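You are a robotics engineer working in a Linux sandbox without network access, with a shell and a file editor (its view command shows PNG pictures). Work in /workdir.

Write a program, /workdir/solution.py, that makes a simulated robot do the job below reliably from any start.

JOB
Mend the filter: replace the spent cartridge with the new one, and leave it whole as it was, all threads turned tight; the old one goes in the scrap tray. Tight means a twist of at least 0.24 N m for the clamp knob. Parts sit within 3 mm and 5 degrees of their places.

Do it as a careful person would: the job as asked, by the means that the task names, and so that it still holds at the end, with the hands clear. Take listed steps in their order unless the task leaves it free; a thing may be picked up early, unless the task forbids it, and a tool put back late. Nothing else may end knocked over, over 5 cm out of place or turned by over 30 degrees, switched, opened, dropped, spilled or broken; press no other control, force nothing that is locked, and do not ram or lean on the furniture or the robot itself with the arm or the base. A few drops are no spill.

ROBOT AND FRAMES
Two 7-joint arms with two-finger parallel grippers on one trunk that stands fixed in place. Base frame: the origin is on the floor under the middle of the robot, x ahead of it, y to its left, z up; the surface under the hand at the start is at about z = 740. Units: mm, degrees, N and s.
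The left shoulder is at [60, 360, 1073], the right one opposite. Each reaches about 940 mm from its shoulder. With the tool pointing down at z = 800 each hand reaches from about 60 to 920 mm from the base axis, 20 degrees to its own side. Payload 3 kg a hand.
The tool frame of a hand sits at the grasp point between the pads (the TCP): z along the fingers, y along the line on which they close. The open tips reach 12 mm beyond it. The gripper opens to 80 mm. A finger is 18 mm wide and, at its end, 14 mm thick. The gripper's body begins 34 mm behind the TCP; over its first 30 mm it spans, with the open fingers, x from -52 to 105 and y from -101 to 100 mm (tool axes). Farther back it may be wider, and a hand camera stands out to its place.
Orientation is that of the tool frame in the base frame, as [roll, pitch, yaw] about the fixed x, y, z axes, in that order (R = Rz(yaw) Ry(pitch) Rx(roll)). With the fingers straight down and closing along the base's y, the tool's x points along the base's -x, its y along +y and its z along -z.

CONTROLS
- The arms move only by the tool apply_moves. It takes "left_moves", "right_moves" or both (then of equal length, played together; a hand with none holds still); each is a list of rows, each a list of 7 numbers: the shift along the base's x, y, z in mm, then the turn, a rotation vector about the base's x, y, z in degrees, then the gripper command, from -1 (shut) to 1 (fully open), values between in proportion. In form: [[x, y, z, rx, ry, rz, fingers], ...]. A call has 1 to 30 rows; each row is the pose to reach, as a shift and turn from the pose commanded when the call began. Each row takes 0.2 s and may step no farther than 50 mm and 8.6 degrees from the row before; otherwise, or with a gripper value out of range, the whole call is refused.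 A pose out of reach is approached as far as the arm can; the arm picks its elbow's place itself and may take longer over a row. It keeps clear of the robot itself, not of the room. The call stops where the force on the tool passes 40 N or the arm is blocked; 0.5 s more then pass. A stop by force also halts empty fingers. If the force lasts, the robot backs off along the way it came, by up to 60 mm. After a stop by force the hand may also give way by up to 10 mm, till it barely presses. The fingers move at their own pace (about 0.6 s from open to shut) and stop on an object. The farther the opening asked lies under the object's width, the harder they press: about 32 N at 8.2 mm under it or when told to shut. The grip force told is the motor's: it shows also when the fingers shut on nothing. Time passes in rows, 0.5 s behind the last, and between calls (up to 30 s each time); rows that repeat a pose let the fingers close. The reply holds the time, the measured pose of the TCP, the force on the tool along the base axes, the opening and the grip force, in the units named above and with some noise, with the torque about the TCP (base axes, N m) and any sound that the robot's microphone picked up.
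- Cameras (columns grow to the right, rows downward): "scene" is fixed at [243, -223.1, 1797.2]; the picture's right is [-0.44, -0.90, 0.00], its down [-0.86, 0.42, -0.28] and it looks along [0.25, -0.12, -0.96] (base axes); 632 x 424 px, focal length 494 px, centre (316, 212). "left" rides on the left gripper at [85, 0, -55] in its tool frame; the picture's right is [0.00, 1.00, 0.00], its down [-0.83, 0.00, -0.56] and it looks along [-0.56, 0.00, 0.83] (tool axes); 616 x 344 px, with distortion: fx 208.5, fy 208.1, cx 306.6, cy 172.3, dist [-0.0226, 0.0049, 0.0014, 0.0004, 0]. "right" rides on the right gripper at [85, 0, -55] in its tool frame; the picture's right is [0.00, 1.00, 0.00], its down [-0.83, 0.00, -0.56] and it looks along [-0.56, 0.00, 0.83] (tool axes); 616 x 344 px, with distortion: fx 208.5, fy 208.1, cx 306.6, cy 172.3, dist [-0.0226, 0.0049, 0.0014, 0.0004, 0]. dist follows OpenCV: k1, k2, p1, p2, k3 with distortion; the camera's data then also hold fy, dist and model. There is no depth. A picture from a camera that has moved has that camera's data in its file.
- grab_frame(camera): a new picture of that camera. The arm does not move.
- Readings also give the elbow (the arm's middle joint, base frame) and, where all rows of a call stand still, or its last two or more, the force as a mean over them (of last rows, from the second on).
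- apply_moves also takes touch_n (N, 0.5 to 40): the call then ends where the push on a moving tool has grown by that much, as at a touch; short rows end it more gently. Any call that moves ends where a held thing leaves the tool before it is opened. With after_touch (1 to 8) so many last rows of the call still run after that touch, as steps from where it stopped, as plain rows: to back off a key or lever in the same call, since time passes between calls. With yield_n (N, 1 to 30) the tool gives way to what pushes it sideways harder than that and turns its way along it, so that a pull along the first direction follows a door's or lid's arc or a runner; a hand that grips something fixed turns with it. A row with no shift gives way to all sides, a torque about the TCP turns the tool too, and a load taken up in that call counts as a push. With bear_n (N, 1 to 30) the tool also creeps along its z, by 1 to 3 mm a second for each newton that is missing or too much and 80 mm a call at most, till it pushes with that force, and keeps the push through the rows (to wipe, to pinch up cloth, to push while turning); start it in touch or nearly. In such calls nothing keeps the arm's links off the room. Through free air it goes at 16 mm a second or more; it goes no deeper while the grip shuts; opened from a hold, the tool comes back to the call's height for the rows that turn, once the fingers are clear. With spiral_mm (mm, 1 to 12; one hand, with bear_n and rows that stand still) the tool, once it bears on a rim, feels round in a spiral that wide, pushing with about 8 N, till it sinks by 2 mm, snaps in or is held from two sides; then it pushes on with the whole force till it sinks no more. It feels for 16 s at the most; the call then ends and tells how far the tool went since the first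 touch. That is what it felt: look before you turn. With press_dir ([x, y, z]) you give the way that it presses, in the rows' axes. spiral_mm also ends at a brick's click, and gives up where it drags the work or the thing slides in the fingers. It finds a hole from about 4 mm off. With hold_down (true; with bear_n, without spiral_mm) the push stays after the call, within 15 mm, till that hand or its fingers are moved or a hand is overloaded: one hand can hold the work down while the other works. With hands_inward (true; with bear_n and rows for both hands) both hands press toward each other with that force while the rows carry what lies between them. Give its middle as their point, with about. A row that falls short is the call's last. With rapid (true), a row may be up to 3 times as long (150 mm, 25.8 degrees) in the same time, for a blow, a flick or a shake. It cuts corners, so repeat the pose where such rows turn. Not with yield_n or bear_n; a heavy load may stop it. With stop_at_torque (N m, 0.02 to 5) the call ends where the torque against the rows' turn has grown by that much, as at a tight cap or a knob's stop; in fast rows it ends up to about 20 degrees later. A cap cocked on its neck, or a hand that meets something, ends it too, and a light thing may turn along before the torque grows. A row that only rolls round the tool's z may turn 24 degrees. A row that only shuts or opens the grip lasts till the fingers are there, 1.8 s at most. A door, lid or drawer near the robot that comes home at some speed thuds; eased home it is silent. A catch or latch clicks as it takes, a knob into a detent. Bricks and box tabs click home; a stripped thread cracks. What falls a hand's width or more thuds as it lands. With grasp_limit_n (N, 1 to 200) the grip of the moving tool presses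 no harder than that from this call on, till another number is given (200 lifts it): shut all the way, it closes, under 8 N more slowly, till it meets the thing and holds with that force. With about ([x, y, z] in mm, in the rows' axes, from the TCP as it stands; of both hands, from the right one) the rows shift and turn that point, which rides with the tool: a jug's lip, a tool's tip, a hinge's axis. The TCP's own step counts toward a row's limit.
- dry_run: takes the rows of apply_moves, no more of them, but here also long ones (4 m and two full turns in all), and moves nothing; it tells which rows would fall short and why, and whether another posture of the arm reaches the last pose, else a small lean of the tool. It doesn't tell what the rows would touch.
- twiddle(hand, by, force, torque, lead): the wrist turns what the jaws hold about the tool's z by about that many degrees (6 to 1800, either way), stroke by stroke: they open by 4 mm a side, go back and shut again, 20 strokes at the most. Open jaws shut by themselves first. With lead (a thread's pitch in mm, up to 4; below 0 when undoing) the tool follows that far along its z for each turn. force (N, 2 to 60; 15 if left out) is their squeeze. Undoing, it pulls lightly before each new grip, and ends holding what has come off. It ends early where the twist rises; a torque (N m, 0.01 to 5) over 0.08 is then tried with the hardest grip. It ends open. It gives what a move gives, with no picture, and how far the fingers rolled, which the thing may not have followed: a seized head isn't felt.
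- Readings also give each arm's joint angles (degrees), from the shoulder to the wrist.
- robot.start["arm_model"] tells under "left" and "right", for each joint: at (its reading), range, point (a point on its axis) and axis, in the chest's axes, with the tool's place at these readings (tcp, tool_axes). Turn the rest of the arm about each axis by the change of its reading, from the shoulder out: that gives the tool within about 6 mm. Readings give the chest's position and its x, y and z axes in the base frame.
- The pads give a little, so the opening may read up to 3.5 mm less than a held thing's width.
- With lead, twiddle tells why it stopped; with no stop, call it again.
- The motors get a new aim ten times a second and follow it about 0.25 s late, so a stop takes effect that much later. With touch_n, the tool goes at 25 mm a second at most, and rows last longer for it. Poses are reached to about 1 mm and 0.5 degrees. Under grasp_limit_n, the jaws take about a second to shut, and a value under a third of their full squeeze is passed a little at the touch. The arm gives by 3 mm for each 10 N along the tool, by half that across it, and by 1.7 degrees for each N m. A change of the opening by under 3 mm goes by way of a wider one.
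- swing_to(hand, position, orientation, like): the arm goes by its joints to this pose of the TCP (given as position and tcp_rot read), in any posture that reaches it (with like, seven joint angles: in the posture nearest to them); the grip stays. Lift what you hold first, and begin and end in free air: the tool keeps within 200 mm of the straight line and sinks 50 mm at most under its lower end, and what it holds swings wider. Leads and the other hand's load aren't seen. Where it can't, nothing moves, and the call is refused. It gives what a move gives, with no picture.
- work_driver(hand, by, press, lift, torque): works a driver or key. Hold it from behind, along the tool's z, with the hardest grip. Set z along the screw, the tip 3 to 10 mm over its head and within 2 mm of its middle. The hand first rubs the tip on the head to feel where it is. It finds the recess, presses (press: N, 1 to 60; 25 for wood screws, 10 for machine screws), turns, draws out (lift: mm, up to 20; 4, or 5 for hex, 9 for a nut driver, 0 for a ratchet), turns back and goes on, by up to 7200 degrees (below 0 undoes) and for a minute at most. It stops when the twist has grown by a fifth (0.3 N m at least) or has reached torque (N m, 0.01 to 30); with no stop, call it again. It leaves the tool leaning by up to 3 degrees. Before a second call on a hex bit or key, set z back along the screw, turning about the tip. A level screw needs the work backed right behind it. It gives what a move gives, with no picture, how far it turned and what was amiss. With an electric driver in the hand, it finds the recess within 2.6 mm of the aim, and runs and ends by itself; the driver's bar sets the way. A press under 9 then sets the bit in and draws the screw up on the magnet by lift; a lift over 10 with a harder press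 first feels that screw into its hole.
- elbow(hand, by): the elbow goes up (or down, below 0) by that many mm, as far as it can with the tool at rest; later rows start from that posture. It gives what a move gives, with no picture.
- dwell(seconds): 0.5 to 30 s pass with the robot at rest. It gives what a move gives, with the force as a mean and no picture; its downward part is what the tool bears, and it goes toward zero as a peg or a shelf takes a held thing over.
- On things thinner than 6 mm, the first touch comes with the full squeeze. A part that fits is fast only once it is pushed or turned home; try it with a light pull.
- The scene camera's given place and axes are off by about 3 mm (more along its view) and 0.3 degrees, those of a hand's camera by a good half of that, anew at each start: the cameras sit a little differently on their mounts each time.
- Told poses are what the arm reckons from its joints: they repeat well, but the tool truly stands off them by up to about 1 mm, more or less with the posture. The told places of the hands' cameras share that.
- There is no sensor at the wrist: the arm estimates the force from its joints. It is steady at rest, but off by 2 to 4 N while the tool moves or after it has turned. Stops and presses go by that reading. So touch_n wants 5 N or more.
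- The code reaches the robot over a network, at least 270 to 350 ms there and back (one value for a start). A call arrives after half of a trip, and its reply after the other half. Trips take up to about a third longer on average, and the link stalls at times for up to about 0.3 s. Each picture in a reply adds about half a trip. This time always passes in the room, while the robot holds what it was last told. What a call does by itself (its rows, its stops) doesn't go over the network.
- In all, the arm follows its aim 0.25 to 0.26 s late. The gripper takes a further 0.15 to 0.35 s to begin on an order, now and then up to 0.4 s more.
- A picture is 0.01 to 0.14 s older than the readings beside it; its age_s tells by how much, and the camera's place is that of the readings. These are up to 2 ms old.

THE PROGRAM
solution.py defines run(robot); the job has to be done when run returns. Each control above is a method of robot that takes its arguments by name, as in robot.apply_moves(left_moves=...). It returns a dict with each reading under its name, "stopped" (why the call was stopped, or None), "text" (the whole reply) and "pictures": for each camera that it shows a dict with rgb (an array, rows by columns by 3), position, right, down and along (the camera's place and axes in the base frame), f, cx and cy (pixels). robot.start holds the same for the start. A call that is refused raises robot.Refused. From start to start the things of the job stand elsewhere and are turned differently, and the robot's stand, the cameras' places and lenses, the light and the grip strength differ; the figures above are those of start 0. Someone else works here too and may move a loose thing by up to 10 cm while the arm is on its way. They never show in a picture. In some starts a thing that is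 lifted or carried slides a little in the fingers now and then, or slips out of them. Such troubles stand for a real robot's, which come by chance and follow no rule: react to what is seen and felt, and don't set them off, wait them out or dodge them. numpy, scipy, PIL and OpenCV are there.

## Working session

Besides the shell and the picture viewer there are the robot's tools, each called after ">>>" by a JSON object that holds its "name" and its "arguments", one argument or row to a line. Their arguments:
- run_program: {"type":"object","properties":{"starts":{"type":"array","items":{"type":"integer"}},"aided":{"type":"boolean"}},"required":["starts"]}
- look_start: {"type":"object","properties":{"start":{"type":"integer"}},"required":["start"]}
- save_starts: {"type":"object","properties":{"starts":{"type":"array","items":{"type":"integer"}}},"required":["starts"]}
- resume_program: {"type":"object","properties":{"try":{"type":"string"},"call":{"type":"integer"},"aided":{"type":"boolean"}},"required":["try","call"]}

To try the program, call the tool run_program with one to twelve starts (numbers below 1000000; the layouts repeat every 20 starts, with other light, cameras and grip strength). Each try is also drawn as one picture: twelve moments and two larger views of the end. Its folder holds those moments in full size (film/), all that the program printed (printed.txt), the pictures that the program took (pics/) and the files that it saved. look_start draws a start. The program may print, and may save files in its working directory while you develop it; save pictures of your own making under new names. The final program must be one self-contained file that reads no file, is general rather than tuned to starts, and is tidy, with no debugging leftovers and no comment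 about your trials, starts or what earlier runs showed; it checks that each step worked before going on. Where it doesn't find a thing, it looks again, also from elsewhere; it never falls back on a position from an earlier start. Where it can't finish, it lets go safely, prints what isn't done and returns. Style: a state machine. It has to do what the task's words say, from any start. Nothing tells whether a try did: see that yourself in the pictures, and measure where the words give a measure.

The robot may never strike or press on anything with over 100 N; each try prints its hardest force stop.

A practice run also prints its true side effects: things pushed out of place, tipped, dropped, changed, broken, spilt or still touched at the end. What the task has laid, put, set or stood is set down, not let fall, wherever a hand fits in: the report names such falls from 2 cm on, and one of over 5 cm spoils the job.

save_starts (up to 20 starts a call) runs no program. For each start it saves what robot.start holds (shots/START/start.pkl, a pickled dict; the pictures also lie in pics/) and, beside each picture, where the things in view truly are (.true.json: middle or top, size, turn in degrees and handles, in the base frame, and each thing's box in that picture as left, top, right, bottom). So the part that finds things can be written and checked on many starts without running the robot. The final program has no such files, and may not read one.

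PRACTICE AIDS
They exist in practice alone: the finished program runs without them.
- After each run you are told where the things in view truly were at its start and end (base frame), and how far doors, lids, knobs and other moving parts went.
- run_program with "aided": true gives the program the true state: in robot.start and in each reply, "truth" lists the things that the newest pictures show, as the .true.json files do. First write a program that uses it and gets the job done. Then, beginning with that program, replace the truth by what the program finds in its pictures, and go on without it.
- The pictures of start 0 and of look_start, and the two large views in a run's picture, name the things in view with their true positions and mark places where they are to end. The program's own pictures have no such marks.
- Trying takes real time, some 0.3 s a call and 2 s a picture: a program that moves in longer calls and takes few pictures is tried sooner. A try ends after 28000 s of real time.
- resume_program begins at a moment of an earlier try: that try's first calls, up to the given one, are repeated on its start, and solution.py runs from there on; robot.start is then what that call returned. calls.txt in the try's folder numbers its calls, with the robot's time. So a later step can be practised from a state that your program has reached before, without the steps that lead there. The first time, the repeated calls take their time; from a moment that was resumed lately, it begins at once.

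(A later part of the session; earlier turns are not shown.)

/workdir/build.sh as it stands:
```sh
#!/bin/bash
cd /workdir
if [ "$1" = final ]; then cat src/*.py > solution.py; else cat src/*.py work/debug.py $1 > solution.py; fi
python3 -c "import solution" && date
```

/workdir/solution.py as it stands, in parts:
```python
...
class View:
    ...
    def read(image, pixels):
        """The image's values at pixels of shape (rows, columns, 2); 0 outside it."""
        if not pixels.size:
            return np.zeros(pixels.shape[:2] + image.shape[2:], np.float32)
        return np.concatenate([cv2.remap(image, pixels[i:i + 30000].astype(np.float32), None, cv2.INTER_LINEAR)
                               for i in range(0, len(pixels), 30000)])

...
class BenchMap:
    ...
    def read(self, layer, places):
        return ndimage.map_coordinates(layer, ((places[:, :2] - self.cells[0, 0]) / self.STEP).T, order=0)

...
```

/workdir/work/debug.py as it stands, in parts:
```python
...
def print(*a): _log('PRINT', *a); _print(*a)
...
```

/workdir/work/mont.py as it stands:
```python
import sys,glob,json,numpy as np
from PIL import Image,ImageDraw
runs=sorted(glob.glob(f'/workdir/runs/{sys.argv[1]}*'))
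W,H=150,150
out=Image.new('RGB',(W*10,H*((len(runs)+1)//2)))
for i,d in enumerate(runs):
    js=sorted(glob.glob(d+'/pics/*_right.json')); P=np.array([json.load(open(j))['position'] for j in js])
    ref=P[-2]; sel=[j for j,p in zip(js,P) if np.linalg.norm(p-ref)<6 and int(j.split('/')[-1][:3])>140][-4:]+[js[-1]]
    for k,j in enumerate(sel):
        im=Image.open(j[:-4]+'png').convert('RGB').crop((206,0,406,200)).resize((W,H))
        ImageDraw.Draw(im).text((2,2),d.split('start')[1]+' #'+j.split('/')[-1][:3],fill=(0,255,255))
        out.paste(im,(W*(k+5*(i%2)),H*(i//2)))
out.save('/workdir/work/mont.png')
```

```bash
cd /workdir && ls -d runs/03[89]* runs/04[01]*; for d in runs/038* runs/039* runs/040* runs/041*; do echo "== $d"; wc -l $d/solution.py; tail -32 $d/solution.py; cat $d/printed.txt | cut -c1-700 | head -20; done
```

```text
runs/038_start100
runs/039_start100
runs/040_start100
runs/041_start100
== runs/038_start100
13 runs/038_start100/solution.py
import numpy as np
def run(robot):
    knob=lambda r:[(t['centre'],t.get('yaw')) for t in r.get('truth',[]) if t['name']=='clamp knob']
    r=robot.grab_frame(camera='right'); c=np.array(knob(r)[0][0],float); print('before',knob(r))
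    p=np.array(robot.start['right_position']); d=c+[0,0,5]-p
    robot.apply_moves(right_moves=[[d[0]*s/8,d[1]*s/8,0,0,0,0,0.3] for s in range(1,9)])
    robot.apply_moves(right_moves=[[0,0,d[2]*s/12,0,0,0,0.3] for s in range(1,13)])
    r=robot.apply_moves(right_moves=[[0,0,0,0,0,0,-1]]*8,grasp_limit_n=200); t0=r['right_wrist_torque'][2]
    print('gripped',r['right_wrist_torque'],r['right_tcp_rot'],knob(robot.grab_frame(camera='right')))
    for k in range(12):
        r=robot.apply_moves(right_moves=[[0,0,0,0,0,-0.7,-1]]*4)
        print('twist %.2f'%(r['right_wrist_torque'][2]-t0),r['right_tcp_rot'][2],knob(robot.grab_frame(camera='right')))
        if abs(r['right_wrist_torque'][2]-t0)>0.5: break
before [([540.0, -335.0, 916.0], -180.0)]
gripped [1.04, -0.39, 0.48] [-179.9, -0.1, -179.9] [([540.0, -335.0, 916.0], -180.0)]
twist -0.04 179.8 [([540.0, -335.0, 916.0], -180.0)]
twist 0.29 179.1 [([540.0, -335.0, 916.0], 180.0)]
twist 0.22 178.5 [([540.0, -335.0, 916.0], 180.0)]
twist 0.13 178.0 [([540.0, -335.0, 916.0], 179.0)]
twist 0.44 177.4 [([540.0, -335.0, 916.0], 179.0)]
twist 0.44 176.4 [([540.0, -335.0, 916.0], 179.0)]
twist 0.09 176.0 [([540.0, -335.0, 916.0], 178.0)]
twist 0.40 175.1 [([540.0, -335.0, 916.0], 178.0)]
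twist 0.08 174.6 [([540.0, -335.0, 916.0], 178.0)]
twist 0.25 173.7 [([540.0, -335.0, 916.0], 177.0)]
twist 0.25 173.2 [([540.0, -335.0, 916.0], 177.0)]
twist 0.50 172.4 [([540.0, -335.0, 916.0], 177.0)]
== runs/039_start100
15 runs/039_start100/solution.py
import numpy as np
def run(robot):
    def knob(): return [(t['centre'],t.get('yaw')%360) for t in robot.grab_frame(camera='right').get('truth',[]) if t['name']=='clamp knob'][0]
    def torque(n=20):
        v=[robot.dwell(seconds=0.5)['right_wrist_torque'][2] for _ in range(n)]; return np.mean(v),np.std(v)/np.sqrt(n)
    c=np.array(knob()[0],float); print('as left',knob())
    p=np.array(robot.start['right_position']); d=c+[0,0,5]-p
    robot.apply_moves(right_moves=[[d[0]*s/8,d[1]*s/8,0,0,0,0,0.3] for s in range(1,9)])
    robot.apply_moves(right_moves=[[0,0,d[2]*s/12,0,0,0,0.3] for s in range(1,13)])
    robot.apply_moves(right_moves=[[0,0,0,0,0,-5*s,0.3] for s in (1,2)]); print('open, after a clockwise roll %.2f +- %.2f'%torque())
    robot.apply_moves(right_moves=[[0,0,0,0,0,0,-1]]*8,grasp_limit_n=200)
    robot.apply_moves(right_moves=[[0,0,0.02*s,0,0,6*s,-1] for s in range(1,26)]); print('undone to',knob())
    for k in range(14):
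        r=robot.apply_moves(right_moves=[[0,0,-0.01*s,0,0,-3*s,-1] for s in range(1,6)])
        print('twist %.2f +- %.2f'%torque(),'hand',r['right_tcp_rot'][2],'knob',knob()[1])
as left ([540.0, -335.0, 916.0], 180.0)
open, after a clockwise roll 0.32 +- 0.00
undone to ([540.0, -335.0, 916.0], 320.0)
twist 0.69 +- 0.00 hand -54.8 knob 305.0
twist 0.63 +- 0.00 hand -69.5 knob 290.0
twist 0.63 +- 0.00 hand -84.5 knob 275.0
twist 0.66 +- 0.00 hand -99.7 knob 260.0
twist 0.60 +- 0.00 hand -114.5 knob 245.0
twist 0.53 +- 0.00 hand -129.9 knob 230.0
twist 0.44 +- 0.00 hand -144.9 knob 215.0
twist 0.40 +- 0.02 hand -159.7 knob 200.0
twist 0.52 +- 0.04 hand -173.9 knob 186.0
twist 0.47 +- 0.03 hand 171.2 knob 177.0
twist 0.21 +- 0.03 hand 155.6 knob 178.0
twist 0.33 +- 0.03 hand 141.3 knob 177.0
twist 0.29 +- 0.02 hand 125.9 knob 177.0
twist -0.19 +- 0.02 hand 110.4 knob 179.0
== runs/040_start100
16 runs/040_start100/solution.py
import numpy as np
def run(robot):
    def knob(): return [(t['centre'],t.get('yaw')%360) for t in robot.grab_frame(camera='right').get('truth',[]) if t['name']=='clamp knob'][0]
    def torque(n):
        R=[robot.dwell(seconds=0.5) for _ in range(n)]; v=[r['right_wrist_torque'][2] for r in R]
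        return '%.2f +- %.2f (%.2f..%.2f) hand %.1f grip %.1f'%(np.mean(v),np.std(v)/np.sqrt(n),min(v),max(v),R[-1]['right_tcp_rot'][2],R[-1]['right_gripper_force'])
    def roll(a,g,n=None): n=n or int(abs(a)//3+1); return robot.apply_moves(right_moves=[[0,0,0,0,0,a*s/n,g] for s in range(1,n+1)])
    def grip(g): return robot.apply_moves(right_moves=[[0,0,0,0,0,0,g]]*6,grasp_limit_n=200)
    c=np.array(knob()[0],float); print('as left',knob())
    p=np.array(robot.start['right_position']); d=c+[0,0,5]-p
    robot.apply_moves(right_moves=[[d[0]*s/8,d[1]*s/8,0,0,0,0,0.3] for s in range(1,9)])
    robot.apply_moves(right_moves=[[0,0,d[2]*s/12,0,0,0,0.3] for s in range(1,13)])
    grip(-1); roll(60,-1); print('undone to',knob()); grip(0.3)
    for k in range(14): roll(-6,0.3); print('open',torque(2))
    roll(84,0.3); grip(-1)
    for k in range(14): roll(-6,-1); print('held',torque(3 if k<4 else 16),'knob',knob()[1])
as left ([540.0, -335.0, 916.0], 180.0)
undone to ([540.0, -335.0, 916.0], 239.0)
open 0.47 +- 0.01 (0.46..0.49) hand -125.7 grip 0.0
open 0.51 +- 0.00 (0.50..0.51) hand -132.0 grip 0.1
open 0.44 +- 0.00 (0.44..0.44) hand -137.8 grip 0.0
open 0.47 +- 0.00 (0.47..0.47) hand -144.0 grip 0.2
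open 0.42 +- 0.01 (0.41..0.43) hand -149.9 grip 0.1
open 0.40 +- 0.00 (0.40..0.40) hand -155.9 grip 0.0
open 0.34 +- 0.01 (0.33..0.35) hand -161.9 grip 0.1
open 0.23 +- 0.00 (0.23..0.24) hand -167.9 grip 0.0
open 0.24 +- 0.00 (0.24..0.24) hand -174.0 grip 0.1
open 0.27 +- 0.01 (0.26..0.28) hand -179.9 grip 0.2
open 0.34 +- 0.00 (0.34..0.35) hand 174.1 grip 0.1
open 0.26 +- 0.00 (0.25..0.26) hand 168.0 grip 0.0
open 0.17 +- 0.00 (0.17..0.18) hand 162.1 grip 0.1
open 0.16 +- 0.01 (0.14..0.18) hand 156.1 grip 0.0
held 0.59 +- 0.00 (0.58..0.59) hand -126.0 grip 32.0 knob 234.0
held 0.52 +- 0.01 (0.51..0.53) hand -132.0 grip 32.9 knob 228.0
held 0.52 +- 0.00 (0.51..0.52) hand -137.9 grip 32.6 knob 222.0
held 0.52 +- 0.00 (0.52..0.53) hand -143.7 grip 32.0 knob 216.0
== runs/041_start100
15 runs/041_start100/solution.py
import numpy as np
def run(robot):
    def knob(): return [(t['centre'],t.get('yaw')%360) for t in robot.grab_frame(camera='right').get('truth',[]) if t['name']=='clamp knob'][0]
    def roll(a,g,n=None): n=n or int(abs(a)//8+1); return robot.apply_moves(right_moves=[[0,0,0,0,0,a*s/n,g] for s in range(1,n+1)])
    def grip(g): return robot.apply_moves(right_moves=[[0,0,0,0,0,0,g]]*6,grasp_limit_n=200)
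    c=np.array(knob()[0],float); print('as left',knob())
    p=np.array(robot.start['right_position']); d=c+[0,0,5]-p
    robot.apply_moves(right_moves=[[d[0]*s/8,d[1]*s/8,0,0,0,0,0.3] for s in range(1,9)])
    robot.apply_moves(right_moves=[[0,0,d[2]*s/12,0,0,0,0.3] for s in range(1,13)])
    grip(-1); roll(80,-1); print('undone to',knob()); r=grip(0.3)
    for T in (0.1,0.17,0.24,0.3,0.4,0.5,0.6,0.7,0.85,1.0,1.3):
        d=c+[0,0,5]-np.array(r['right_position']); robot.apply_moves(right_moves=[[*map(float,d),0,0,0,0.3]])
        roll(r['right_joint angles'][6]+60,0.3)
        r=robot.twiddle(hand='right',by=200,force=30,torque=T,lead=1.25)
        print(T,'knob',knob()[1],[t for t in r['text'].split('\n') if not t.startswith(('left','right','chest','time'))])
as left ([540.0, -335.0, 916.0], 180.0)
undone to ([540.0, -335.0, 916.0], 260.0)
0.1 knob 215.0 ['fingers rolled: 42.0', 'strokes: 2', 'stopped: the twist at the wrist rose to the torque asked for']
0.17 knob 201.0 ['fingers rolled: 2.0', 'strokes: 2', 'stopped: the twist at the wrist rose to the torque asked for']
0.24 knob 197.0 ['fingers rolled: 1.0', 'strokes: 2', 'stopped: the twist at the wrist rose to the torque asked for']
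0.3 knob 194.0 ['fingers rolled: 1.0', 'strokes: 2', 'stopped: the twist at the wrist rose to the torque asked for']
0.4 knob 188.0 ['fingers rolled: 1.0', 'strokes: 2', 'stopped: the twist at the wrist rose to the torque asked for']
0.5 knob 186.0 ['fingers rolled: 21.0', 'strokes: 2', 'stopped: the twist at the wrist rose to the torque asked for']
0.6 knob 180.0 ['fingers rolled: 22.0', 'strokes: 2', 'stopped: the twist at the wrist rose to the torque asked for']
0.7 knob 177.0 ['stops so far: 1, the hardest at 40 N', 'stopped: the force on the tool passed its limit at 40 N (the readings are from after the stop); the commanded pose is now the measured one', 'fingers rolled: 153.0', 'strokes: 3']
0.85 knob 173.0 ['stops so far: 2, the hardest at 40 N', 'stopped: the force on the tool passed its limit at 40 N (the readings are from after the stop); the commanded pose is now the measured one', 'fingers rolled: 162.0', 'strokes: 3']
1.0 knob 171.0 ['stops so far: 2, the hardest at 40 N', 'fingers rolled: 200.0', 'strokes: 3']
1.3 knob 168.0 ['stops so far: 2, the hardest at 40 N', 'fingers rolled: 200.0', 'strokes: 4']
```

```bash
cd /workdir && sed 's/(0.1,0.17,0.24,0.3,0.4,0.5,0.6,0.7,0.85,1.0,1.3)/(0.1,0.17,0.24,0.24,0.3,0.4,0.5,0.6)/' runs/041_start100/solution.py > work/x_tight.py && cp work/x_tight.py solution.py
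```

```text
(no output)
```

>>> {"name": "resume_program", "arguments": {
  "try": "043_start135",
  "call": 296,
  "aided": true
}}

```text
start 135: the program ran to its end; ended at 787 s after 40 calls; force stops 0; side effects: none; picture: runs/044_start135/film.png
truly, at the start (base frame, mm): new cartridge middle [530.0, -187.0, 790.0], turned 169.0 degrees; filter housing middle [590.0, -385.0, 837.0], turned -90.0 degrees; clamp knob middle [590.0, -385.0, 916.0], turned -90.0 degrees; scrap tray top [561.0, -584.0, 744.0], turned 56.0 degrees
truly, at the end (base frame, mm): new cartridge middle [590.0, -384.0, 828.0], turned 169.0 degrees; filter housing middle [590.0, -386.0, 837.0], turned -90.0 degrees; clamp knob middle [590.0, -385.0, 916.0], turned -163.0 degrees; spent cartridge middle [557.0, -587.0, 794.0], turned -90.0 degrees; scrap tray top [561.0, -584.0, 744.0], turned 56.0 degrees; water filter leaflet middle [797.0, -525.0, 873.0], turned -94.0 degrees; scrap tray middle [561.0, -584.0, 757.0], turned -124.0 degrees; brass collar middle [595.0, -86.0, 746.0], turned 90.0 degrees; tap bonnet middle [660.0, -86.0, 755.0], turned 90.0 degrees; seal ring middle [530.0, -86.0, 744.0], turned 90.0 degrees; ball washer middle [465.0, -86.0, 745.0], turned 90.0 degrees; brass collar middle [595.0, -28.0, 746.0], turned 90.0 degrees; tap bonnet middle [660.0, -28.0, 755.0], turned 90.0 degrees; seal ring middle [530.0, -28.0, 744.0], turned 90.0 degrees; drip grille middle [752.0, -53.0, 751.0], turned -90.0 degrees; ball washer middle [465.0, -28.0, 745.0], turned 90.0 degrees
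as left ([590.0, -385.0, 916.0], 199.0)
undone to ([590.0, -385.0, 916.0], 259.0)
0.1 knob 232.0 ['fingers rolled: 22.0', 'strokes: 2', 'stopped: the twist at the wrist rose to the torque asked for']
0.17 knob 219.0 ['fingers rolled: 9.0', 'strokes: 2', 'stopped: the twist at the wrist rose to the torque asked for']
0.24 knob 220.0 ['fingers rolled: 2.0', 'strokes: 2', 'stopped: the twist at the wrist rose to the torque asked for']
0.24 knob 219.0 ['fingers rolled: 1.0', 'strokes: 2', 'stopped: the twist at the wrist rose to the torque asked for']
0.3 knob 218.0 ['fingers rolled: 1.0', 'strokes: 2', 'stopped: the twist at the wrist rose to the torque asked for']
0.4 knob 204.0 ['fingers rolled: 52.0', 'strokes: 2', 'stopped: the twist at the wrist rose to the torque asked for']
0.5 knob 201.0 ['fingers rolled: 1.0', 'strokes: 2', 'stopped: the twist at the wrist rose to the torque asked for']
0.6 knob 197.0 ['fingers rolled: 1.0', 'strokes: 2', 'stopped: the twist at the wrist rose to the torque asked for']
```

>>> {"name": "resume_program", "arguments": {
  "try": "043_start129",
  "call": 271,
  "aided": true
}}

```text
start 129: the program ran to its end; ended at 762 s after 40 calls; force stops 0; side effects: none; picture: runs/045_start129/film.png
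truly, at the start (base frame, mm): new cartridge middle [495.0, -268.0, 790.0], turned -75.0 degrees; filter housing middle [540.0, -385.0, 837.0], turned -90.0 degrees; clamp knob middle [540.0, -385.0, 916.0], turned -90.0 degrees; scrap tray top [477.0, -543.0, 744.0], turned 85.0 degrees; scrap tray middle [477.0, -543.0, 757.0], turned -95.0 degrees; water filter leaflet middle [748.0, -498.0, 873.0], turned -79.0 degrees; tap bonnet middle [610.0, -28.0, 755.0], turned 90.0 degrees; tap bonnet middle [610.0, -86.0, 755.0], turned 90.0 degrees; tap bonnet middle [610.0, 30.0, 755.0], turned 90.0 degrees; brass collar middle [545.0, -28.0, 746.0], turned 90.0 degrees; brass collar middle [545.0, -86.0, 746.0], turned 90.0 degrees; brass collar middle [545.0, 30.0, 746.0], turned 90.0 degrees; seal ring middle [480.0, -28.0, 744.0], turned 90.0 degrees
truly, at the end (base frame, mm): new cartridge middle [541.0, -384.0, 828.0], turned -60.0 degrees; filter housing middle [540.0, -386.0, 837.0], turned -90.0 degrees; clamp knob middle [540.0, -385.0, 916.0], turned -177.0 degrees; spent cartridge middle [475.0, -544.0, 794.0], turned -90.0 degrees; scrap tray top [477.0, -543.0, 744.0], turned 85.0 degrees; scrap tray middle [477.0, -543.0, 757.0], turned -95.0 degrees; water filter leaflet middle [748.0, -498.0, 873.0], turned -79.0 degrees; brass collar middle [545.0, -86.0, 746.0], turned 90.0 degrees; tap bonnet middle [610.0, -86.0, 755.0], turned 90.0 degrees; seal ring middle [480.0, -86.0, 744.0], turned 90.0 degrees; ball washer middle [415.0, -86.0, 745.0], turned 90.0 degrees; brass collar middle [545.0, -28.0, 746.0], turned 90.0 degrees; tap bonnet middle [610.0, -28.0, 755.0], turned 90.0 degrees; seal ring middle [480.0, -28.0, 744.0], turned 90.0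 degrees; drip grille middle [702.0, -53.0, 751.0], turned -90.0 degrees; ball washer middle [415.0, -28.0, 745.0], turned 90.0 degrees
as left ([540.0, -385.0, 916.0], 188.0)
undone to ([540.0, -385.0, 916.0], 261.0)
0.1 knob 215.0 ['fingers rolled: 42.0', 'strokes: 2', 'stopped: the twist at the wrist rose to the torque asked for']
0.17 knob 206.0 ['fingers rolled: 2.0', 'strokes: 2', 'stopped: the twist at the wrist rose to the torque asked for']
0.24 knob 191.0 ['fingers rolled: 11.0', 'strokes: 2', 'stopped: the twist at the wrist rose to the torque asked for']
0.24 knob 190.0 ['fingers rolled: 1.0', 'strokes: 2', 'stopped: the twist at the wrist rose to the torque asked for']
0.3 knob 189.0 ['fingers rolled: 1.0', 'strokes: 2', 'stopped: the twist at the wrist rose to the torque asked for']
0.4 knob 187.0 ['fingers rolled: 11.0', 'strokes: 2', 'stopped: the twist at the wrist rose to the torque asked for']
0.5 knob 186.0 ['fingers rolled: 1.0', 'strokes: 2', 'stopped: the twist at the wrist rose to the torque asked for']
0.6 knob 183.0 ['fingers rolled: 200.0', 'strokes: 5']
```

>>> {"name": "resume_program", "arguments": {
  "try": "043_start126",
  "call": 274,
  "aided": true
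}}

```text
start 126: the program ran to its end; ended at 763 s after 40 calls; force stops 0; side effects: none; picture: runs/046_start126/film.png
truly, at the start (base frame, mm): new cartridge middle [557.0, -36.0, 790.0], turned -136.0 degrees; filter housing middle [590.0, -185.0, 837.0], turned -90.0 degrees; clamp knob middle [590.0, -185.0, 916.0], turned -90.0 degrees; scrap tray top [564.0, -371.0, 744.0], turned 65.0 degrees; tap bonnet middle [660.0, 114.0, 755.0], turned 90.0 degrees; tap bonnet middle [660.0, 172.0, 755.0], turned 90.0 degrees; scrap tray middle [564.0, -371.0, 757.0], turned -115.0 degrees; tap bonnet middle [660.0, 230.0, 755.0], turned 90.0 degrees; brass collar middle [595.0, 114.0, 746.0], turned 90.0 degrees; brass collar middle [595.0, 172.0, 746.0], turned 90.0 degrees; drip grille middle [752.0, 147.0, 751.0], turned -90.0 degrees; brass collar middle [595.0, 230.0, 746.0], turned 90.0 degrees; beer tap leaflet middle [939.0, 170.0, 873.0], turned -90.0 degrees; seal ring middle [530.0, 114.0, 744.0], turned 90.0 degrees; seal ring middle [530.0, 172.0, 744.0], turned 90.0 degrees; seal ring middle [530.0, 230.0, 744.0], turned 90.0 degrees
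truly, at the end (base frame, mm): new cartridge middle [590.0, -185.0, 828.0], turned -136.0 degrees; filter housing middle [590.0, -185.0, 837.0], turned -90.0 degrees; clamp knob middle [590.0, -185.0, 916.0], turned 148.0 degrees; spent cartridge middle [558.0, -370.0, 794.0], turned -90.0 degrees; scrap tray top [564.0, -371.0, 744.0], turned 65.0 degrees; scrap tray middle [564.0, -371.0, 757.0], turned -115.0 degrees; brass collar middle [595.0, 114.0, 746.0], turned 90.0 degrees; water filter leaflet middle [893.0, -340.0, 873.0], turned -92.0 degrees; tap bonnet middle [660.0, 114.0, 755.0], turned 90.0 degrees; seal ring middle [530.0, 114.0, 744.0], turned 90.0 degrees; ball washer middle [465.0, 114.0, 745.0], turned 90.0 degrees; brass collar middle [595.0, 172.0, 746.0], turned 90.0 degrees; tap bonnet middle [660.0, 172.0, 755.0], turned 90.0 degrees; seal ring middle [530.0, 172.0, 744.0], turned 90.0 degrees; drip grille middle [752.0, 147.0, 751.0], turned -90.0 degrees; ball washer middle [465.0, 172.0, 745.0], turned 90.0 degrees
as left ([590.0, -185.0, 916.0], 150.0)
undone to ([590.0, -185.0, 916.0], 224.0)
0.1 knob 181.0 ['fingers rolled: 42.0', 'strokes: 2', 'stopped: the twist at the wrist rose to the torque asked for']
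0.17 knob 176.0 ['fingers rolled: 2.0', 'strokes: 2', 'stopped: the twist at the wrist rose to the torque asked for']
0.24 knob 170.0 ['fingers rolled: 2.0', 'strokes: 2', 'stopped: the twist at the wrist rose to the torque asked for']
0.24 knob 164.0 ['fingers rolled: 2.0', 'strokes: 2', 'stopped: the twist at the wrist rose to the torque asked for']
0.3 knob 156.0 ['fingers rolled: 1.0', 'strokes: 2', 'stopped: the twist at the wrist rose to the torque asked for']
0.4 knob 152.0 ['fingers rolled: 1.0', 'strokes: 2', 'stopped: the twist at the wrist rose to the torque asked for']
0.5 knob 149.0 ['fingers rolled: 1.0', 'strokes: 2', 'stopped: the twist at the wrist rose to the torque asked for']
0.6 knob 148.0 ['fingers rolled: 45.0', 'strokes: 2', 'stopped: the twist at the wrist rose to the torque asked for']
```

```bash
cd /workdir && ./build.sh final && cmp solution.py work/final_v2.py && echo restored
```

```text
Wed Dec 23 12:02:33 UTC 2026
restored
```

```bash
cd /workdir && cat build.sh && python3 - <<'E'
import re
names="a_head b_view c_find d_arm dd_room e_job".split()
for i,n in enumerate(names):
    p=f"src/{n}.py"; s=open(p).read().strip("\n")+"\n"
    s=re.sub(r"\n{4,}","\n\n\n",s)
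    open(p,"w").write(("\n\n" if i else "")+s)
E
./build.sh final; diff work/final_v2.py solution.py; python3 -c "
import ast;print(ast.dump(ast.parse(open('solution.py').read()))==ast.dump(ast.parse(open('work/final_v2.py').read())))"; python3 -m pyflakes solution.py 2>&1 | head; grep -n "open(\|truth\|imwrite\|save" solution.py; cp solution.py work/final_v3.py
```

```text
#!/bin/bash
cd /workdir
if [ "$1" = final ]; then cat src/*.py > solution.py; else cat src/*.py work/debug.py $1 > solution.py; fi
python3 -c "import solution" && date
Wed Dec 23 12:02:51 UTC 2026
589a590
> 
751d751
< 
True
python3.13: No module named pyflakes
1006:    def in_open(self, xy):
1015:            self.go(at(self.in_open(self.arm.shoulder + (440, 320)), BENCH + 350))
1027:        self.go(at(self.in_open(self.arm.aim), self.arm.aim[2]))
1030:        place = at(self.in_open(xy), max(clear, height))
```

>>> {"name": "run_program", "arguments": {
  "starts": [136,137,138,139,140,141,142,143,155,154,151,149]
}}

```text
start 136: the program ran to its end; ended at 588 s after 268 calls; force stops 0; side effects: none; picture: runs/047_start136/film.png
truly, at the start (base frame, mm): new cartridge middle [428.0, -46.0, 790.0], turned -91.0 degrees; filter housing middle [490.0, -185.0, 837.0], turned -90.0 degrees; clamp knob middle [490.0, -185.0, 916.0], turned -90.0 degrees; scrap tray top [371.0, -177.0, 744.0], turned -4.0 degrees; water filter leaflet middle [684.0, -285.0, 873.0], turned -81.0 degrees
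truly, at the end (base frame, mm): new cartridge middle [490.0, -185.0, 828.0], turned -91.0 degrees; filter housing middle [490.0, -184.0, 837.0], turned -90.0 degrees; clamp knob middle [490.0, -185.0, 916.0], turned 161.0 degrees; spent cartridge middle [368.0, -177.0, 794.0], turned -90.0 degrees; scrap tray middle [371.0, -177.0, 757.0], turned 176.0 degrees; water filter leaflet middle [684.0, -285.0, 873.0], turned -81.0 degrees
done

start 137: the program ran to its end; ended at 627 s after 307 calls; force stops 0; side effects: none; picture: runs/047_start137/film.png
truly, at the start (base frame, mm): new cartridge middle [363.0, -29.0, 790.0], turned -54.0 degrees; filter housing middle [440.0, -135.0, 837.0], turned -90.0 degrees; clamp knob middle [440.0, -135.0, 916.0], turned -90.0 degrees; scrap tray top [355.0, -325.0, 744.0], turned 62.0 degrees
truly, at the end (base frame, mm): new cartridge middle [440.0, -135.0, 828.0], turned -54.0 degrees; filter housing middle [440.0, -134.0, 837.0], turned -90.0 degrees; clamp knob middle [440.0, -135.0, 916.0], turned -178.0 degrees; spent cartridge middle [352.0, -328.0, 794.0], turned -90.0 degrees; scrap tray top [355.0, -325.0, 744.0], turned 62.0 degrees; scrap tray middle [355.0, -325.0, 757.0], turned -118.0 degrees
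the clamp knob is not where it was
the clamp knob caught on its way down
done

start 138: the program ran to its end; ended at 604 s after 286 calls; force stops 0; side effects: none; picture: runs/047_start138/film.png
truly, at the start (base frame, mm): new cartridge middle [659.0, -150.0, 790.0], turned 50.0 degrees; filter housing middle [590.0, -285.0, 837.0], turned -90.0 degrees; clamp knob middle [590.0, -285.0, 916.0], turned -90.0 degrees; scrap tray top [530.0, -440.0, 744.0], turned 90.0 degrees; ball washer middle [465.0, 14.0, 745.0], turned 90.0 degrees; seal ring middle [530.0, 14.0, 744.0], turned 90.0 degrees; ball washer middle [465.0, 72.0, 745.0], turned 90.0 degrees; seal ring middle [530.0, 72.0, 744.0], turned 90.0 degrees; brass collar middle [595.0, 14.0, 746.0], turned 90.0 degrees; brass collar middle [595.0, 72.0, 746.0], turned 90.0 degrees; tap bonnet middle [660.0, 14.0, 755.0], turned 90.0 degrees; ball washer middle [465.0, 130.0, 745.0], turned 90.0 degrees; seal ring middle [530.0, 130.0, 744.0], turned 90.0 degrees; tap bonnet middle [660.0, 72.0, 755.0], turned 90.0 degrees; brass collar middle [595.0, 130.0, 746.0], turned 90.0 degrees; tap bonnet middle [660.0, 130.0, 755.0], turned 90.0 degrees
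truly, at the end (base frame, mm): new cartridge middle [590.0, -284.0, 828.0], turned 50.0 degrees; filter housing middle [591.0, -284.0, 837.0], turned -92.0 degrees; clamp knob middle [590.0, -285.0, 916.0], turned 115.0 degrees; spent cartridge middle [528.0, -441.0, 794.0], turned -90.0 degrees; scrap tray top [530.0, -440.0, 744.0], turned 90.0 degrees; scrap tray middle [530.0, -440.0, 757.0], turned -90.0 degrees; water filter leaflet middle [805.0, -435.0, 873.0], turned -88.0 degrees
the clamp knob is not where it was
done

start 139: the program ran to its end; ended at 609 s after 271 calls; force stops 0; side effects: none; picture: runs/047_start139/film.png
truly, at the start (base frame, mm): new cartridge middle [520.0, -115.0, 790.0], turned -132.0 degrees; filter housing middle [540.0, -335.0, 837.0], turned -90.0 degrees; clamp knob middle [540.0, -335.0, 916.0], turned -90.0 degrees; scrap tray top [505.0, -543.0, 744.0], turned 80.0 degrees; scrap tray middle [505.0, -543.0, 757.0], turned -100.0 degrees
truly, at the end (base frame, mm): new cartridge middle [541.0, -335.0, 828.0], turned -132.0 degrees; filter housing middle [541.0, -335.0, 837.0], turned -90.0 degrees; clamp knob middle [540.0, -335.0, 916.0], turned -170.0 degrees; spent cartridge middle [504.0, -544.0, 794.0], turned -90.0 degrees; scrap tray top [505.0, -543.0, 744.0], turned 80.0 degrees; scrap tray middle [505.0, -543.0, 757.0], turned -100.0 degrees; water filter leaflet middle [795.0, -478.0, 873.0], turned -99.0 degrees; blue badge middle [460.0, 545.0, 785.0], turned -90.0 degrees
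done

start 140: the program ran to its end; ended at 629 s after 291 calls; force stops 0; side effects: none; picture: runs/047_start140/film.png
truly, at the start (base frame, mm): new cartridge middle [441.0, -262.0, 790.0], turned 59.0 degrees; filter housing middle [540.0, -335.0, 837.0], turned -90.0 degrees; clamp knob middle [540.0, -335.0, 916.0], turned -90.0 degrees; scrap tray top [484.0, -460.0, 744.0], turned 63.0 degrees; ball washer middle [415.0, -36.0, 745.0], turned 90.0 degrees; ball washer middle [415.0, 22.0, 745.0], turned 90.0 degrees; seal ring middle [480.0, -36.0, 744.0], turned 90.0 degrees; seal ring middle [480.0, 22.0, 744.0], turned 90.0 degrees; brass collar middle [545.0, -36.0, 746.0], turned 90.0 degrees; ball washer middle [415.0, 80.0, 745.0], turned 90.0 degrees; brass collar middle [545.0, 22.0, 746.0], turned 90.0 degrees; seal ring middle [480.0, 80.0, 744.0], turned 90.0 degrees; tap bonnet middle [610.0, -36.0, 755.0], turned 90.0 degrees; brass collar middle [545.0, 80.0, 746.0], turned 90.0 degrees; tap bonnet middle [610.0, 22.0, 755.0], turned 90.0 degrees; tap bonnet middle [610.0, 80.0, 755.0], turned 90.0 degrees
truly, at the end (base frame, mm): new cartridge middle [540.0, -334.0, 828.0], turned 59.0 degrees; filter housing middle [540.0, -335.0, 837.0], turned -90.0 degrees; clamp knob middle [540.0, -335.0, 916.0], turned -174.0 degrees; spent cartridge middle [485.0, -461.0, 794.0], turned -90.0 degrees; scrap tray top [484.0, -460.0, 744.0], turned 63.0 degrees; scrap tray middle [484.0, -460.0, 757.0], turned -117.0 degrees; water filter leaflet middle [773.0, -481.0, 873.0], turned -95.0 degrees; blue badge middle [460.0, 545.0, 785.0], turned -90.0 degrees
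the fingers did not get hold of the clamp knob
done

start 141: the program ran to its end; ended at 590 s after 289 calls; force stops 0; side effects: none; picture: runs/047_start141/film.png
truly, at the start (base frame, mm): new cartridge middle [461.0, -19.0, 790.0], turned -26.0 degrees; filter housing middle [540.0, -135.0, 837.0], turned -90.0 degrees; clamp knob middle [540.0, -135.0, 916.0], turned -90.0 degrees; scrap tray top [440.0, -306.0, 744.0], turned 92.0 degrees; scrap tray middle [440.0, -306.0, 757.0], turned -88.0 degrees; water filter leaflet middle [741.0, -269.0, 873.0], turned -94.0 degrees
truly, at the end (base frame, mm): new cartridge middle [540.0, -135.0, 828.0], turned -25.0 degrees; filter housing middle [540.0, -134.0, 837.0], turned -90.0 degrees; clamp knob middle [540.0, -135.0, 916.0], turned 155.0 degrees; spent cartridge middle [438.0, -307.0, 794.0], turned -90.0 degrees; scrap tray top [440.0, -306.0, 744.0], turned 92.0 degrees; scrap tray middle [440.0, -306.0, 757.0], turned -88.0 degrees; water filter leaflet middle [741.0, -269.0, 873.0], turned -94.0 degrees
the pressure disc is not where it was
done

start 142: the program ran to its end; ended at 560 s after 267 calls; force stops 0; side effects: none; picture: runs/047_start142/film.png
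truly, at the start (base frame, mm): new cartridge middle [652.0, -98.0, 790.0], turned -76.0 degrees; filter housing middle [540.0, -135.0, 837.0], turned -90.0 degrees; clamp knob middle [540.0, -135.0, 916.0], turned -90.0 degrees; scrap tray top [566.0, -287.0, 744.0], turned 97.0 degrees; scrap tray middle [566.0, -287.0, 757.0], turned -83.0 degrees; ball washer middle [415.0, 164.0, 745.0], turned 90.0 degrees; seal ring middle [480.0, 164.0, 744.0], turned 90.0 degrees; ball washer middle [415.0, 222.0, 745.0], turned 90.0 degrees
truly, at the end (base frame, mm): new cartridge middle [541.0, -135.0, 828.0], turned -46.0 degrees; filter housing middle [541.0, -135.0, 837.0], turned -90.0 degrees; clamp knob middle [540.0, -135.0, 916.0], turned 150.0 degrees; spent cartridge middle [566.0, -289.0, 794.0], turned -90.0 degrees; scrap tray top [566.0, -287.0, 744.0], turned 97.0 degrees; scrap tray middle [566.0, -287.0, 757.0], turned -83.0 degrees; water filter leaflet middle [809.0, -269.0, 873.0], turned -89.0 degrees
done

start 143: the program ran to its end; ended at 585 s after 273 calls; force stops 0; side effects: none; picture: runs/047_start143/film.png
truly, at the start (base frame, mm): new cartridge middle [319.0, -29.0, 790.0], turned -95.0 degrees; filter housing middle [440.0, -135.0, 837.0], turned -90.0 degrees; clamp knob middle [440.0, -135.0, 916.0], turned -90.0 degrees; scrap tray top [405.0, -283.0, 744.0], turned 64.0 degrees; water filter leaflet middle [671.0, -263.0, 873.0], turned -97.0 degrees
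truly, at the end (base frame, mm): filter housing middle [440.0, -135.0, 837.0], turned -90.0 degrees; clamp knob middle [440.0, -135.0, 916.0], turned 155.0 degrees; spent cartridge middle [406.0, -284.0, 794.0], turned -90.0 degrees; scrap tray middle [405.0, -283.0, 757.0], turned -116.0 degrees; water filter leaflet middle [671.0, -263.0, 873.0], turned -97.0 degrees
the place for the spent cartridge is no longer free
done

start 155: the program ran to its end; ended at 598 s after 268 calls; force stops 0; side effects: none; picture: runs/047_start155/film.png
truly, at the start (base frame, mm): new cartridge middle [530.0, -187.0, 790.0], turned 169.0 degrees; filter housing middle [590.0, -385.0, 837.0], turned -90.0 degrees; clamp knob middle [590.0, -385.0, 916.0], turned -90.0 degrees; scrap tray top [561.0, -584.0, 744.0], turned 56.0 degrees; brass collar middle [595.0, -86.0, 746.0], turned 90.0 degrees; seal ring middle [530.0, -86.0, 744.0], turned 90.0 degrees; tap bonnet middle [660.0, -86.0, 755.0], turned 90.0 degrees; brass collar middle [595.0, -28.0, 746.0], turned 90.0 degrees; seal ring middle [530.0, -28.0, 744.0], turned 90.0 degrees; tap bonnet middle [660.0, -28.0, 755.0], turned 90.0 degrees; ball washer middle [465.0, -86.0, 745.0], turned 90.0 degrees; ball washer middle [465.0, -28.0, 745.0], turned 90.0 degrees; brass collar middle [595.0, 30.0, 746.0], turned 90.0 degrees; seal ring middle [530.0, 30.0, 744.0], turned 90.0 degrees; tap bonnet middle [660.0, 30.0, 755.0], turned 90.0 degrees; ball washer middle [465.0, 30.0, 745.0], turned 90.0 degrees
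truly, at the end (base frame, mm): new cartridge middle [589.0, -385.0, 828.0], turned 168.0 degrees; filter housing middle [591.0, -385.0, 837.0], turned -90.0 degrees; clamp knob middle [590.0, -385.0, 916.0], turned -173.0 degrees; spent cartridge middle [556.0, -579.0, 794.0], turned -90.0 degrees; scrap tray top [561.0, -584.0, 744.0], turned 56.0 degrees; scrap tray middle [561.0, -584.0, 757.0], turned -124.0 degrees; water filter leaflet middle [797.0, -525.0, 873.0], turned -94.0 degrees
done

start 154: the program ran to its end; ended at 586 s after 270 calls; force stops 0; side effects: none; picture: runs/047_start154/film.png
truly, at the start (base frame, mm): new cartridge middle [513.0, -121.0, 790.0], turned -13.0 degrees; filter housing middle [590.0, -335.0, 837.0], turned -90.0 degrees; clamp knob middle [590.0, -335.0, 916.0], turned -90.0 degrees; scrap tray top [607.0, -535.0, 744.0], turned 66.0 degrees; ball washer middle [465.0, -36.0, 745.0], turned 90.0 degrees; ball washer middle [465.0, 22.0, 745.0], turned 90.0 degrees
truly, at the end (base frame, mm): new cartridge middle [590.0, -335.0, 828.0], turned -15.0 degrees; filter housing middle [590.0, -335.0, 837.0], turned -89.0 degrees; clamp knob middle [590.0, -335.0, 916.0], turned -170.0 degrees; spent cartridge middle [602.0, -537.0, 794.0], turned -94.0 degrees; scrap tray top [608.0, -535.0, 744.0], turned 66.0 degrees; scrap tray middle [608.0, -535.0, 757.0], turned -114.0 degrees; water filter leaflet middle [847.0, -491.0, 873.0], turned -90.0 degrees
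done

start 151: the program ran to its end; ended at 609 s after 281 calls; force stops 0; side effects: none; picture: runs/047_start151/film.png
truly, at the start (base frame, mm): new cartridge middle [612.0, -85.0, 790.0], turned -118.0 degrees; filter housing middle [640.0, -235.0, 837.0], turned -90.0 degrees; clamp knob middle [640.0, -235.0, 916.0], turned -90.0 degrees; scrap tray top [569.0, -392.0, 744.0], turned 125.0 degrees; tap bonnet middle [710.0, 64.0, 755.0], turned 90.0 degrees; brass collar middle [645.0, 64.0, 746.0], turned 90.0 degrees; seal ring middle [580.0, 64.0, 744.0], turned 90.0 degrees; tap bonnet middle [710.0, 122.0, 755.0], turned 90.0 degrees; brass collar middle [645.0, 122.0, 746.0], turned 90.0 degrees; seal ring middle [580.0, 122.0, 744.0], turned 90.0 degrees; ball washer middle [515.0, 64.0, 745.0], turned 90.0 degrees; scrap tray middle [569.0, -392.0, 757.0], turned -55.0 degrees; ball washer middle [515.0, 122.0, 745.0], turned 90.0 degrees; tap bonnet middle [710.0, 180.0, 755.0], turned 90.0 degrees; brass collar middle [645.0, 180.0, 746.0], turned 90.0 degrees; seal ring middle [580.0, 180.0, 744.0], turned 90.0 degrees
truly, at the end (base frame, mm): new cartridge middle [640.0, -235.0, 828.0], turned -117.0 degrees; filter housing middle [640.0, -235.0, 837.0], turned -90.0 degrees; clamp knob middle [640.0, -235.0, 916.0], turned 162.0 degrees; spent cartridge middle [569.0, -396.0, 794.0], turned -90.0 degrees; scrap tray top [569.0, -392.0, 744.0], turned 125.0 degrees; scrap tray middle [569.0, -392.0, 757.0], turned -55.0 degrees; water filter leaflet middle [826.0, -379.0, 873.0], turned -95.0 degrees
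done

start 149: the program ran to its end; ended at 610 s after 289 calls; force stops 0; side effects: none; picture: runs/047_start149/film.png
truly, at the start (base frame, mm): new cartridge middle [495.0, -268.0, 790.0], turned -75.0 degrees; filter housing middle [540.0, -385.0, 837.0], turned -90.0 degrees; clamp knob middle [540.0, -385.0, 916.0], turned -90.0 degrees; scrap tray top [477.0, -544.0, 744.0], turned 85.0 degrees; ball washer middle [415.0, -28.0, 745.0], turned 90.0 degrees; ball washer middle [415.0, -86.0, 745.0], turned 90.0 degrees; ball washer middle [415.0, 30.0, 745.0], turned 90.0 degrees; seal ring middle [480.0, -28.0, 744.0], turned 90.0 degrees; seal ring middle [480.0, -86.0, 744.0], turned 90.0 degrees; seal ring middle [480.0, 30.0, 744.0], turned 90.0 degrees
truly, at the end (base frame, mm): new cartridge middle [541.0, -385.0, 828.0], turned -60.0 degrees; filter housing middle [540.0, -385.0, 837.0], turned -90.0 degrees; clamp knob middle [540.0, -385.0, 916.0], turned -173.0 degrees; spent cartridge middle [475.0, -549.0, 794.0], turned -90.0 degrees; scrap tray top [477.0, -544.0, 744.0], turned 85.0 degrees; scrap tray middle [477.0, -544.0, 757.0], turned -95.0 degrees; water filter leaflet middle [748.0, -498.0, 873.0], turned -80.0 degrees; blue badge middle [460.0, 495.0, 785.0], turned -90.0 degrees
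the pressure disc is not where it was
done
```

```bash
cd /workdir && python3 work/mont.py 047; cmp solution.py work/final_v3.py && echo same
```

```text
same
```

View /workdir/work/mont.png

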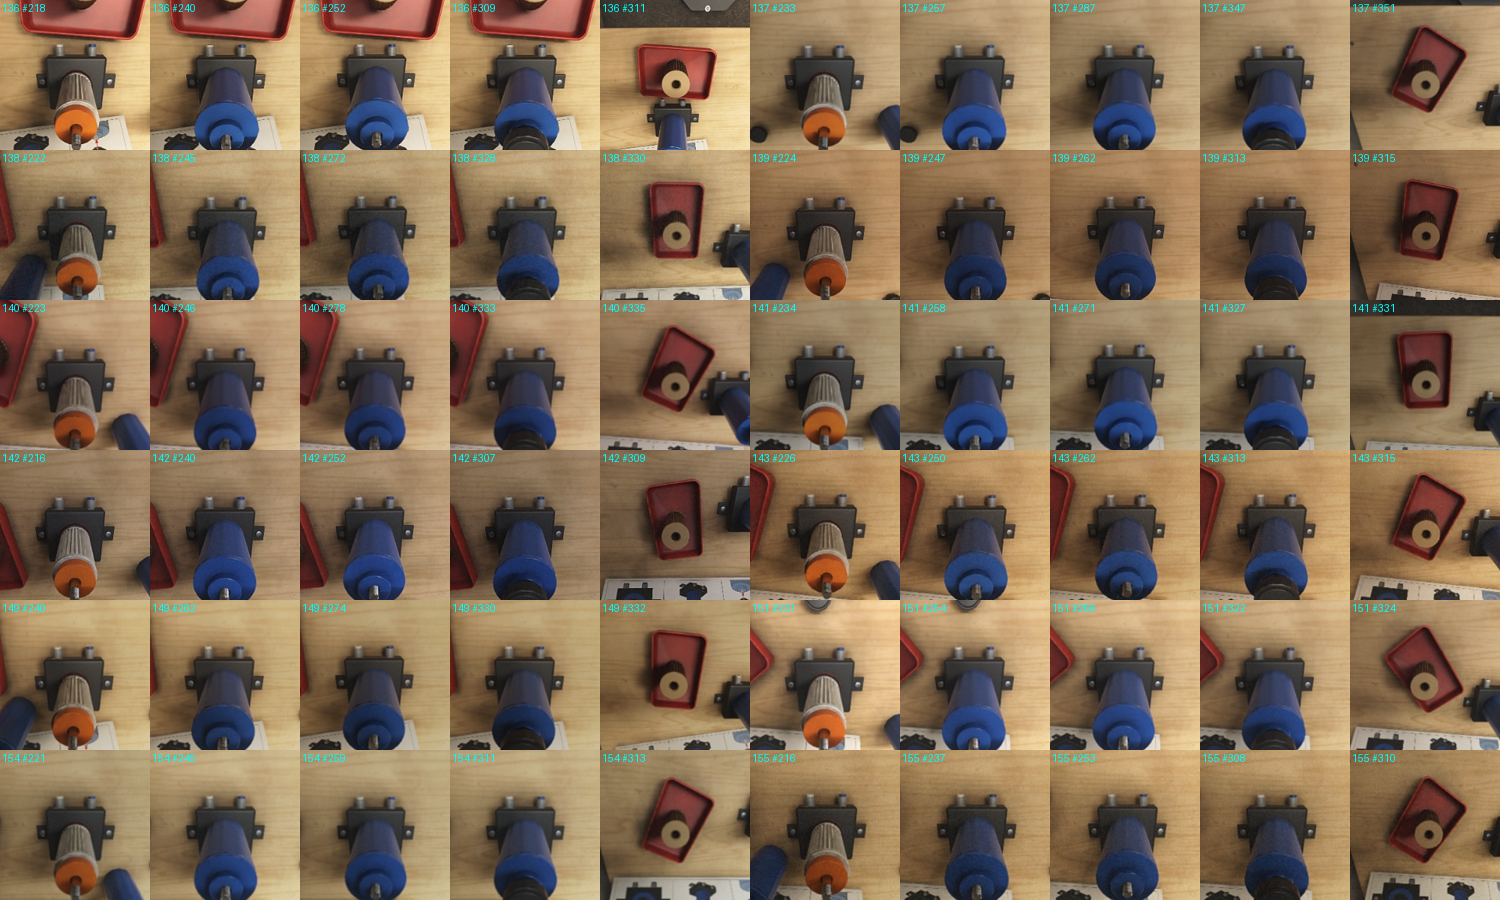

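View /workdir/runs/047_start143/film.png

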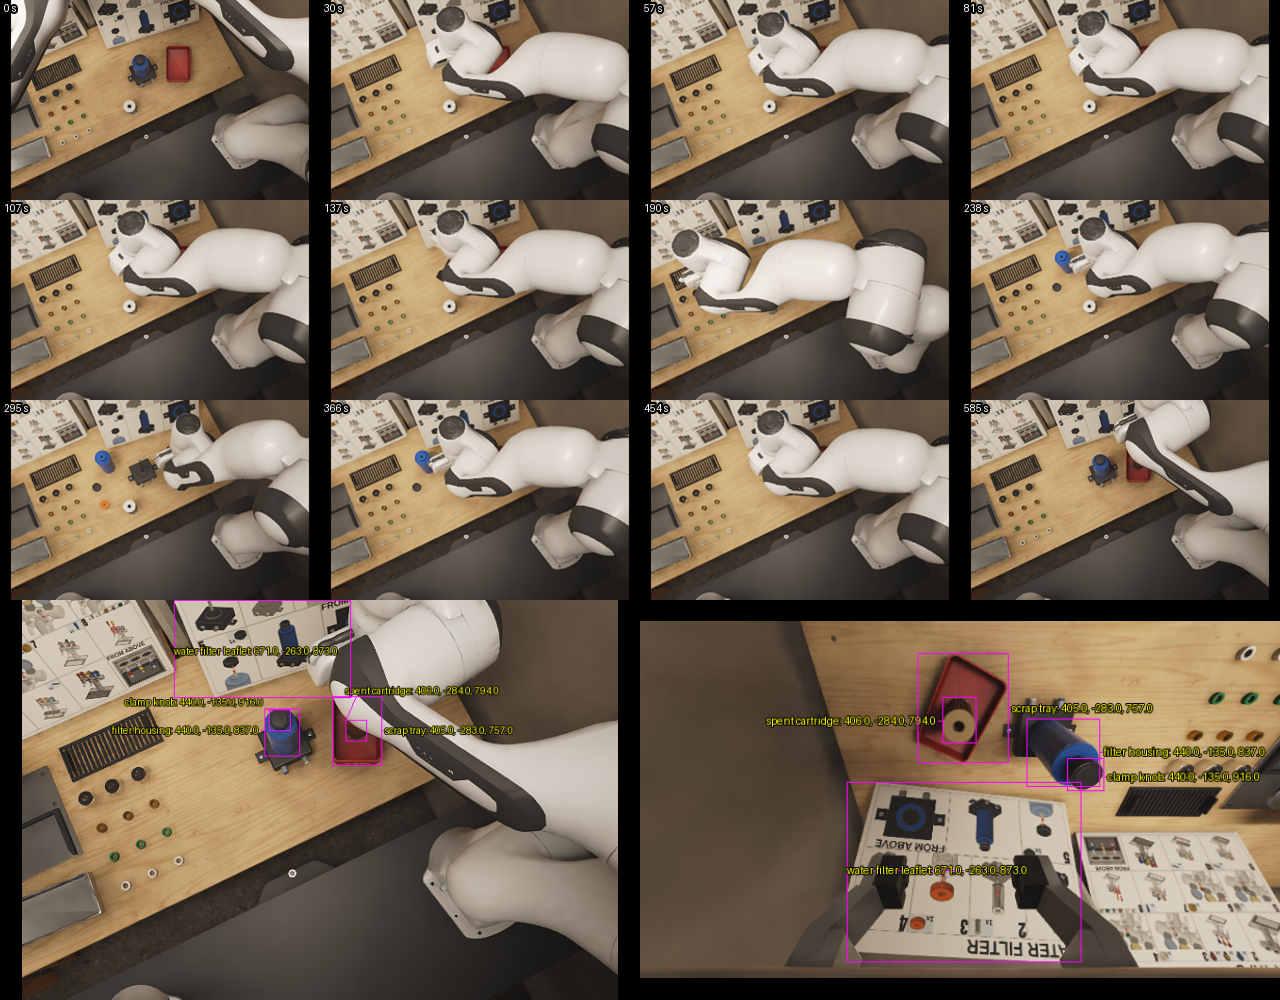

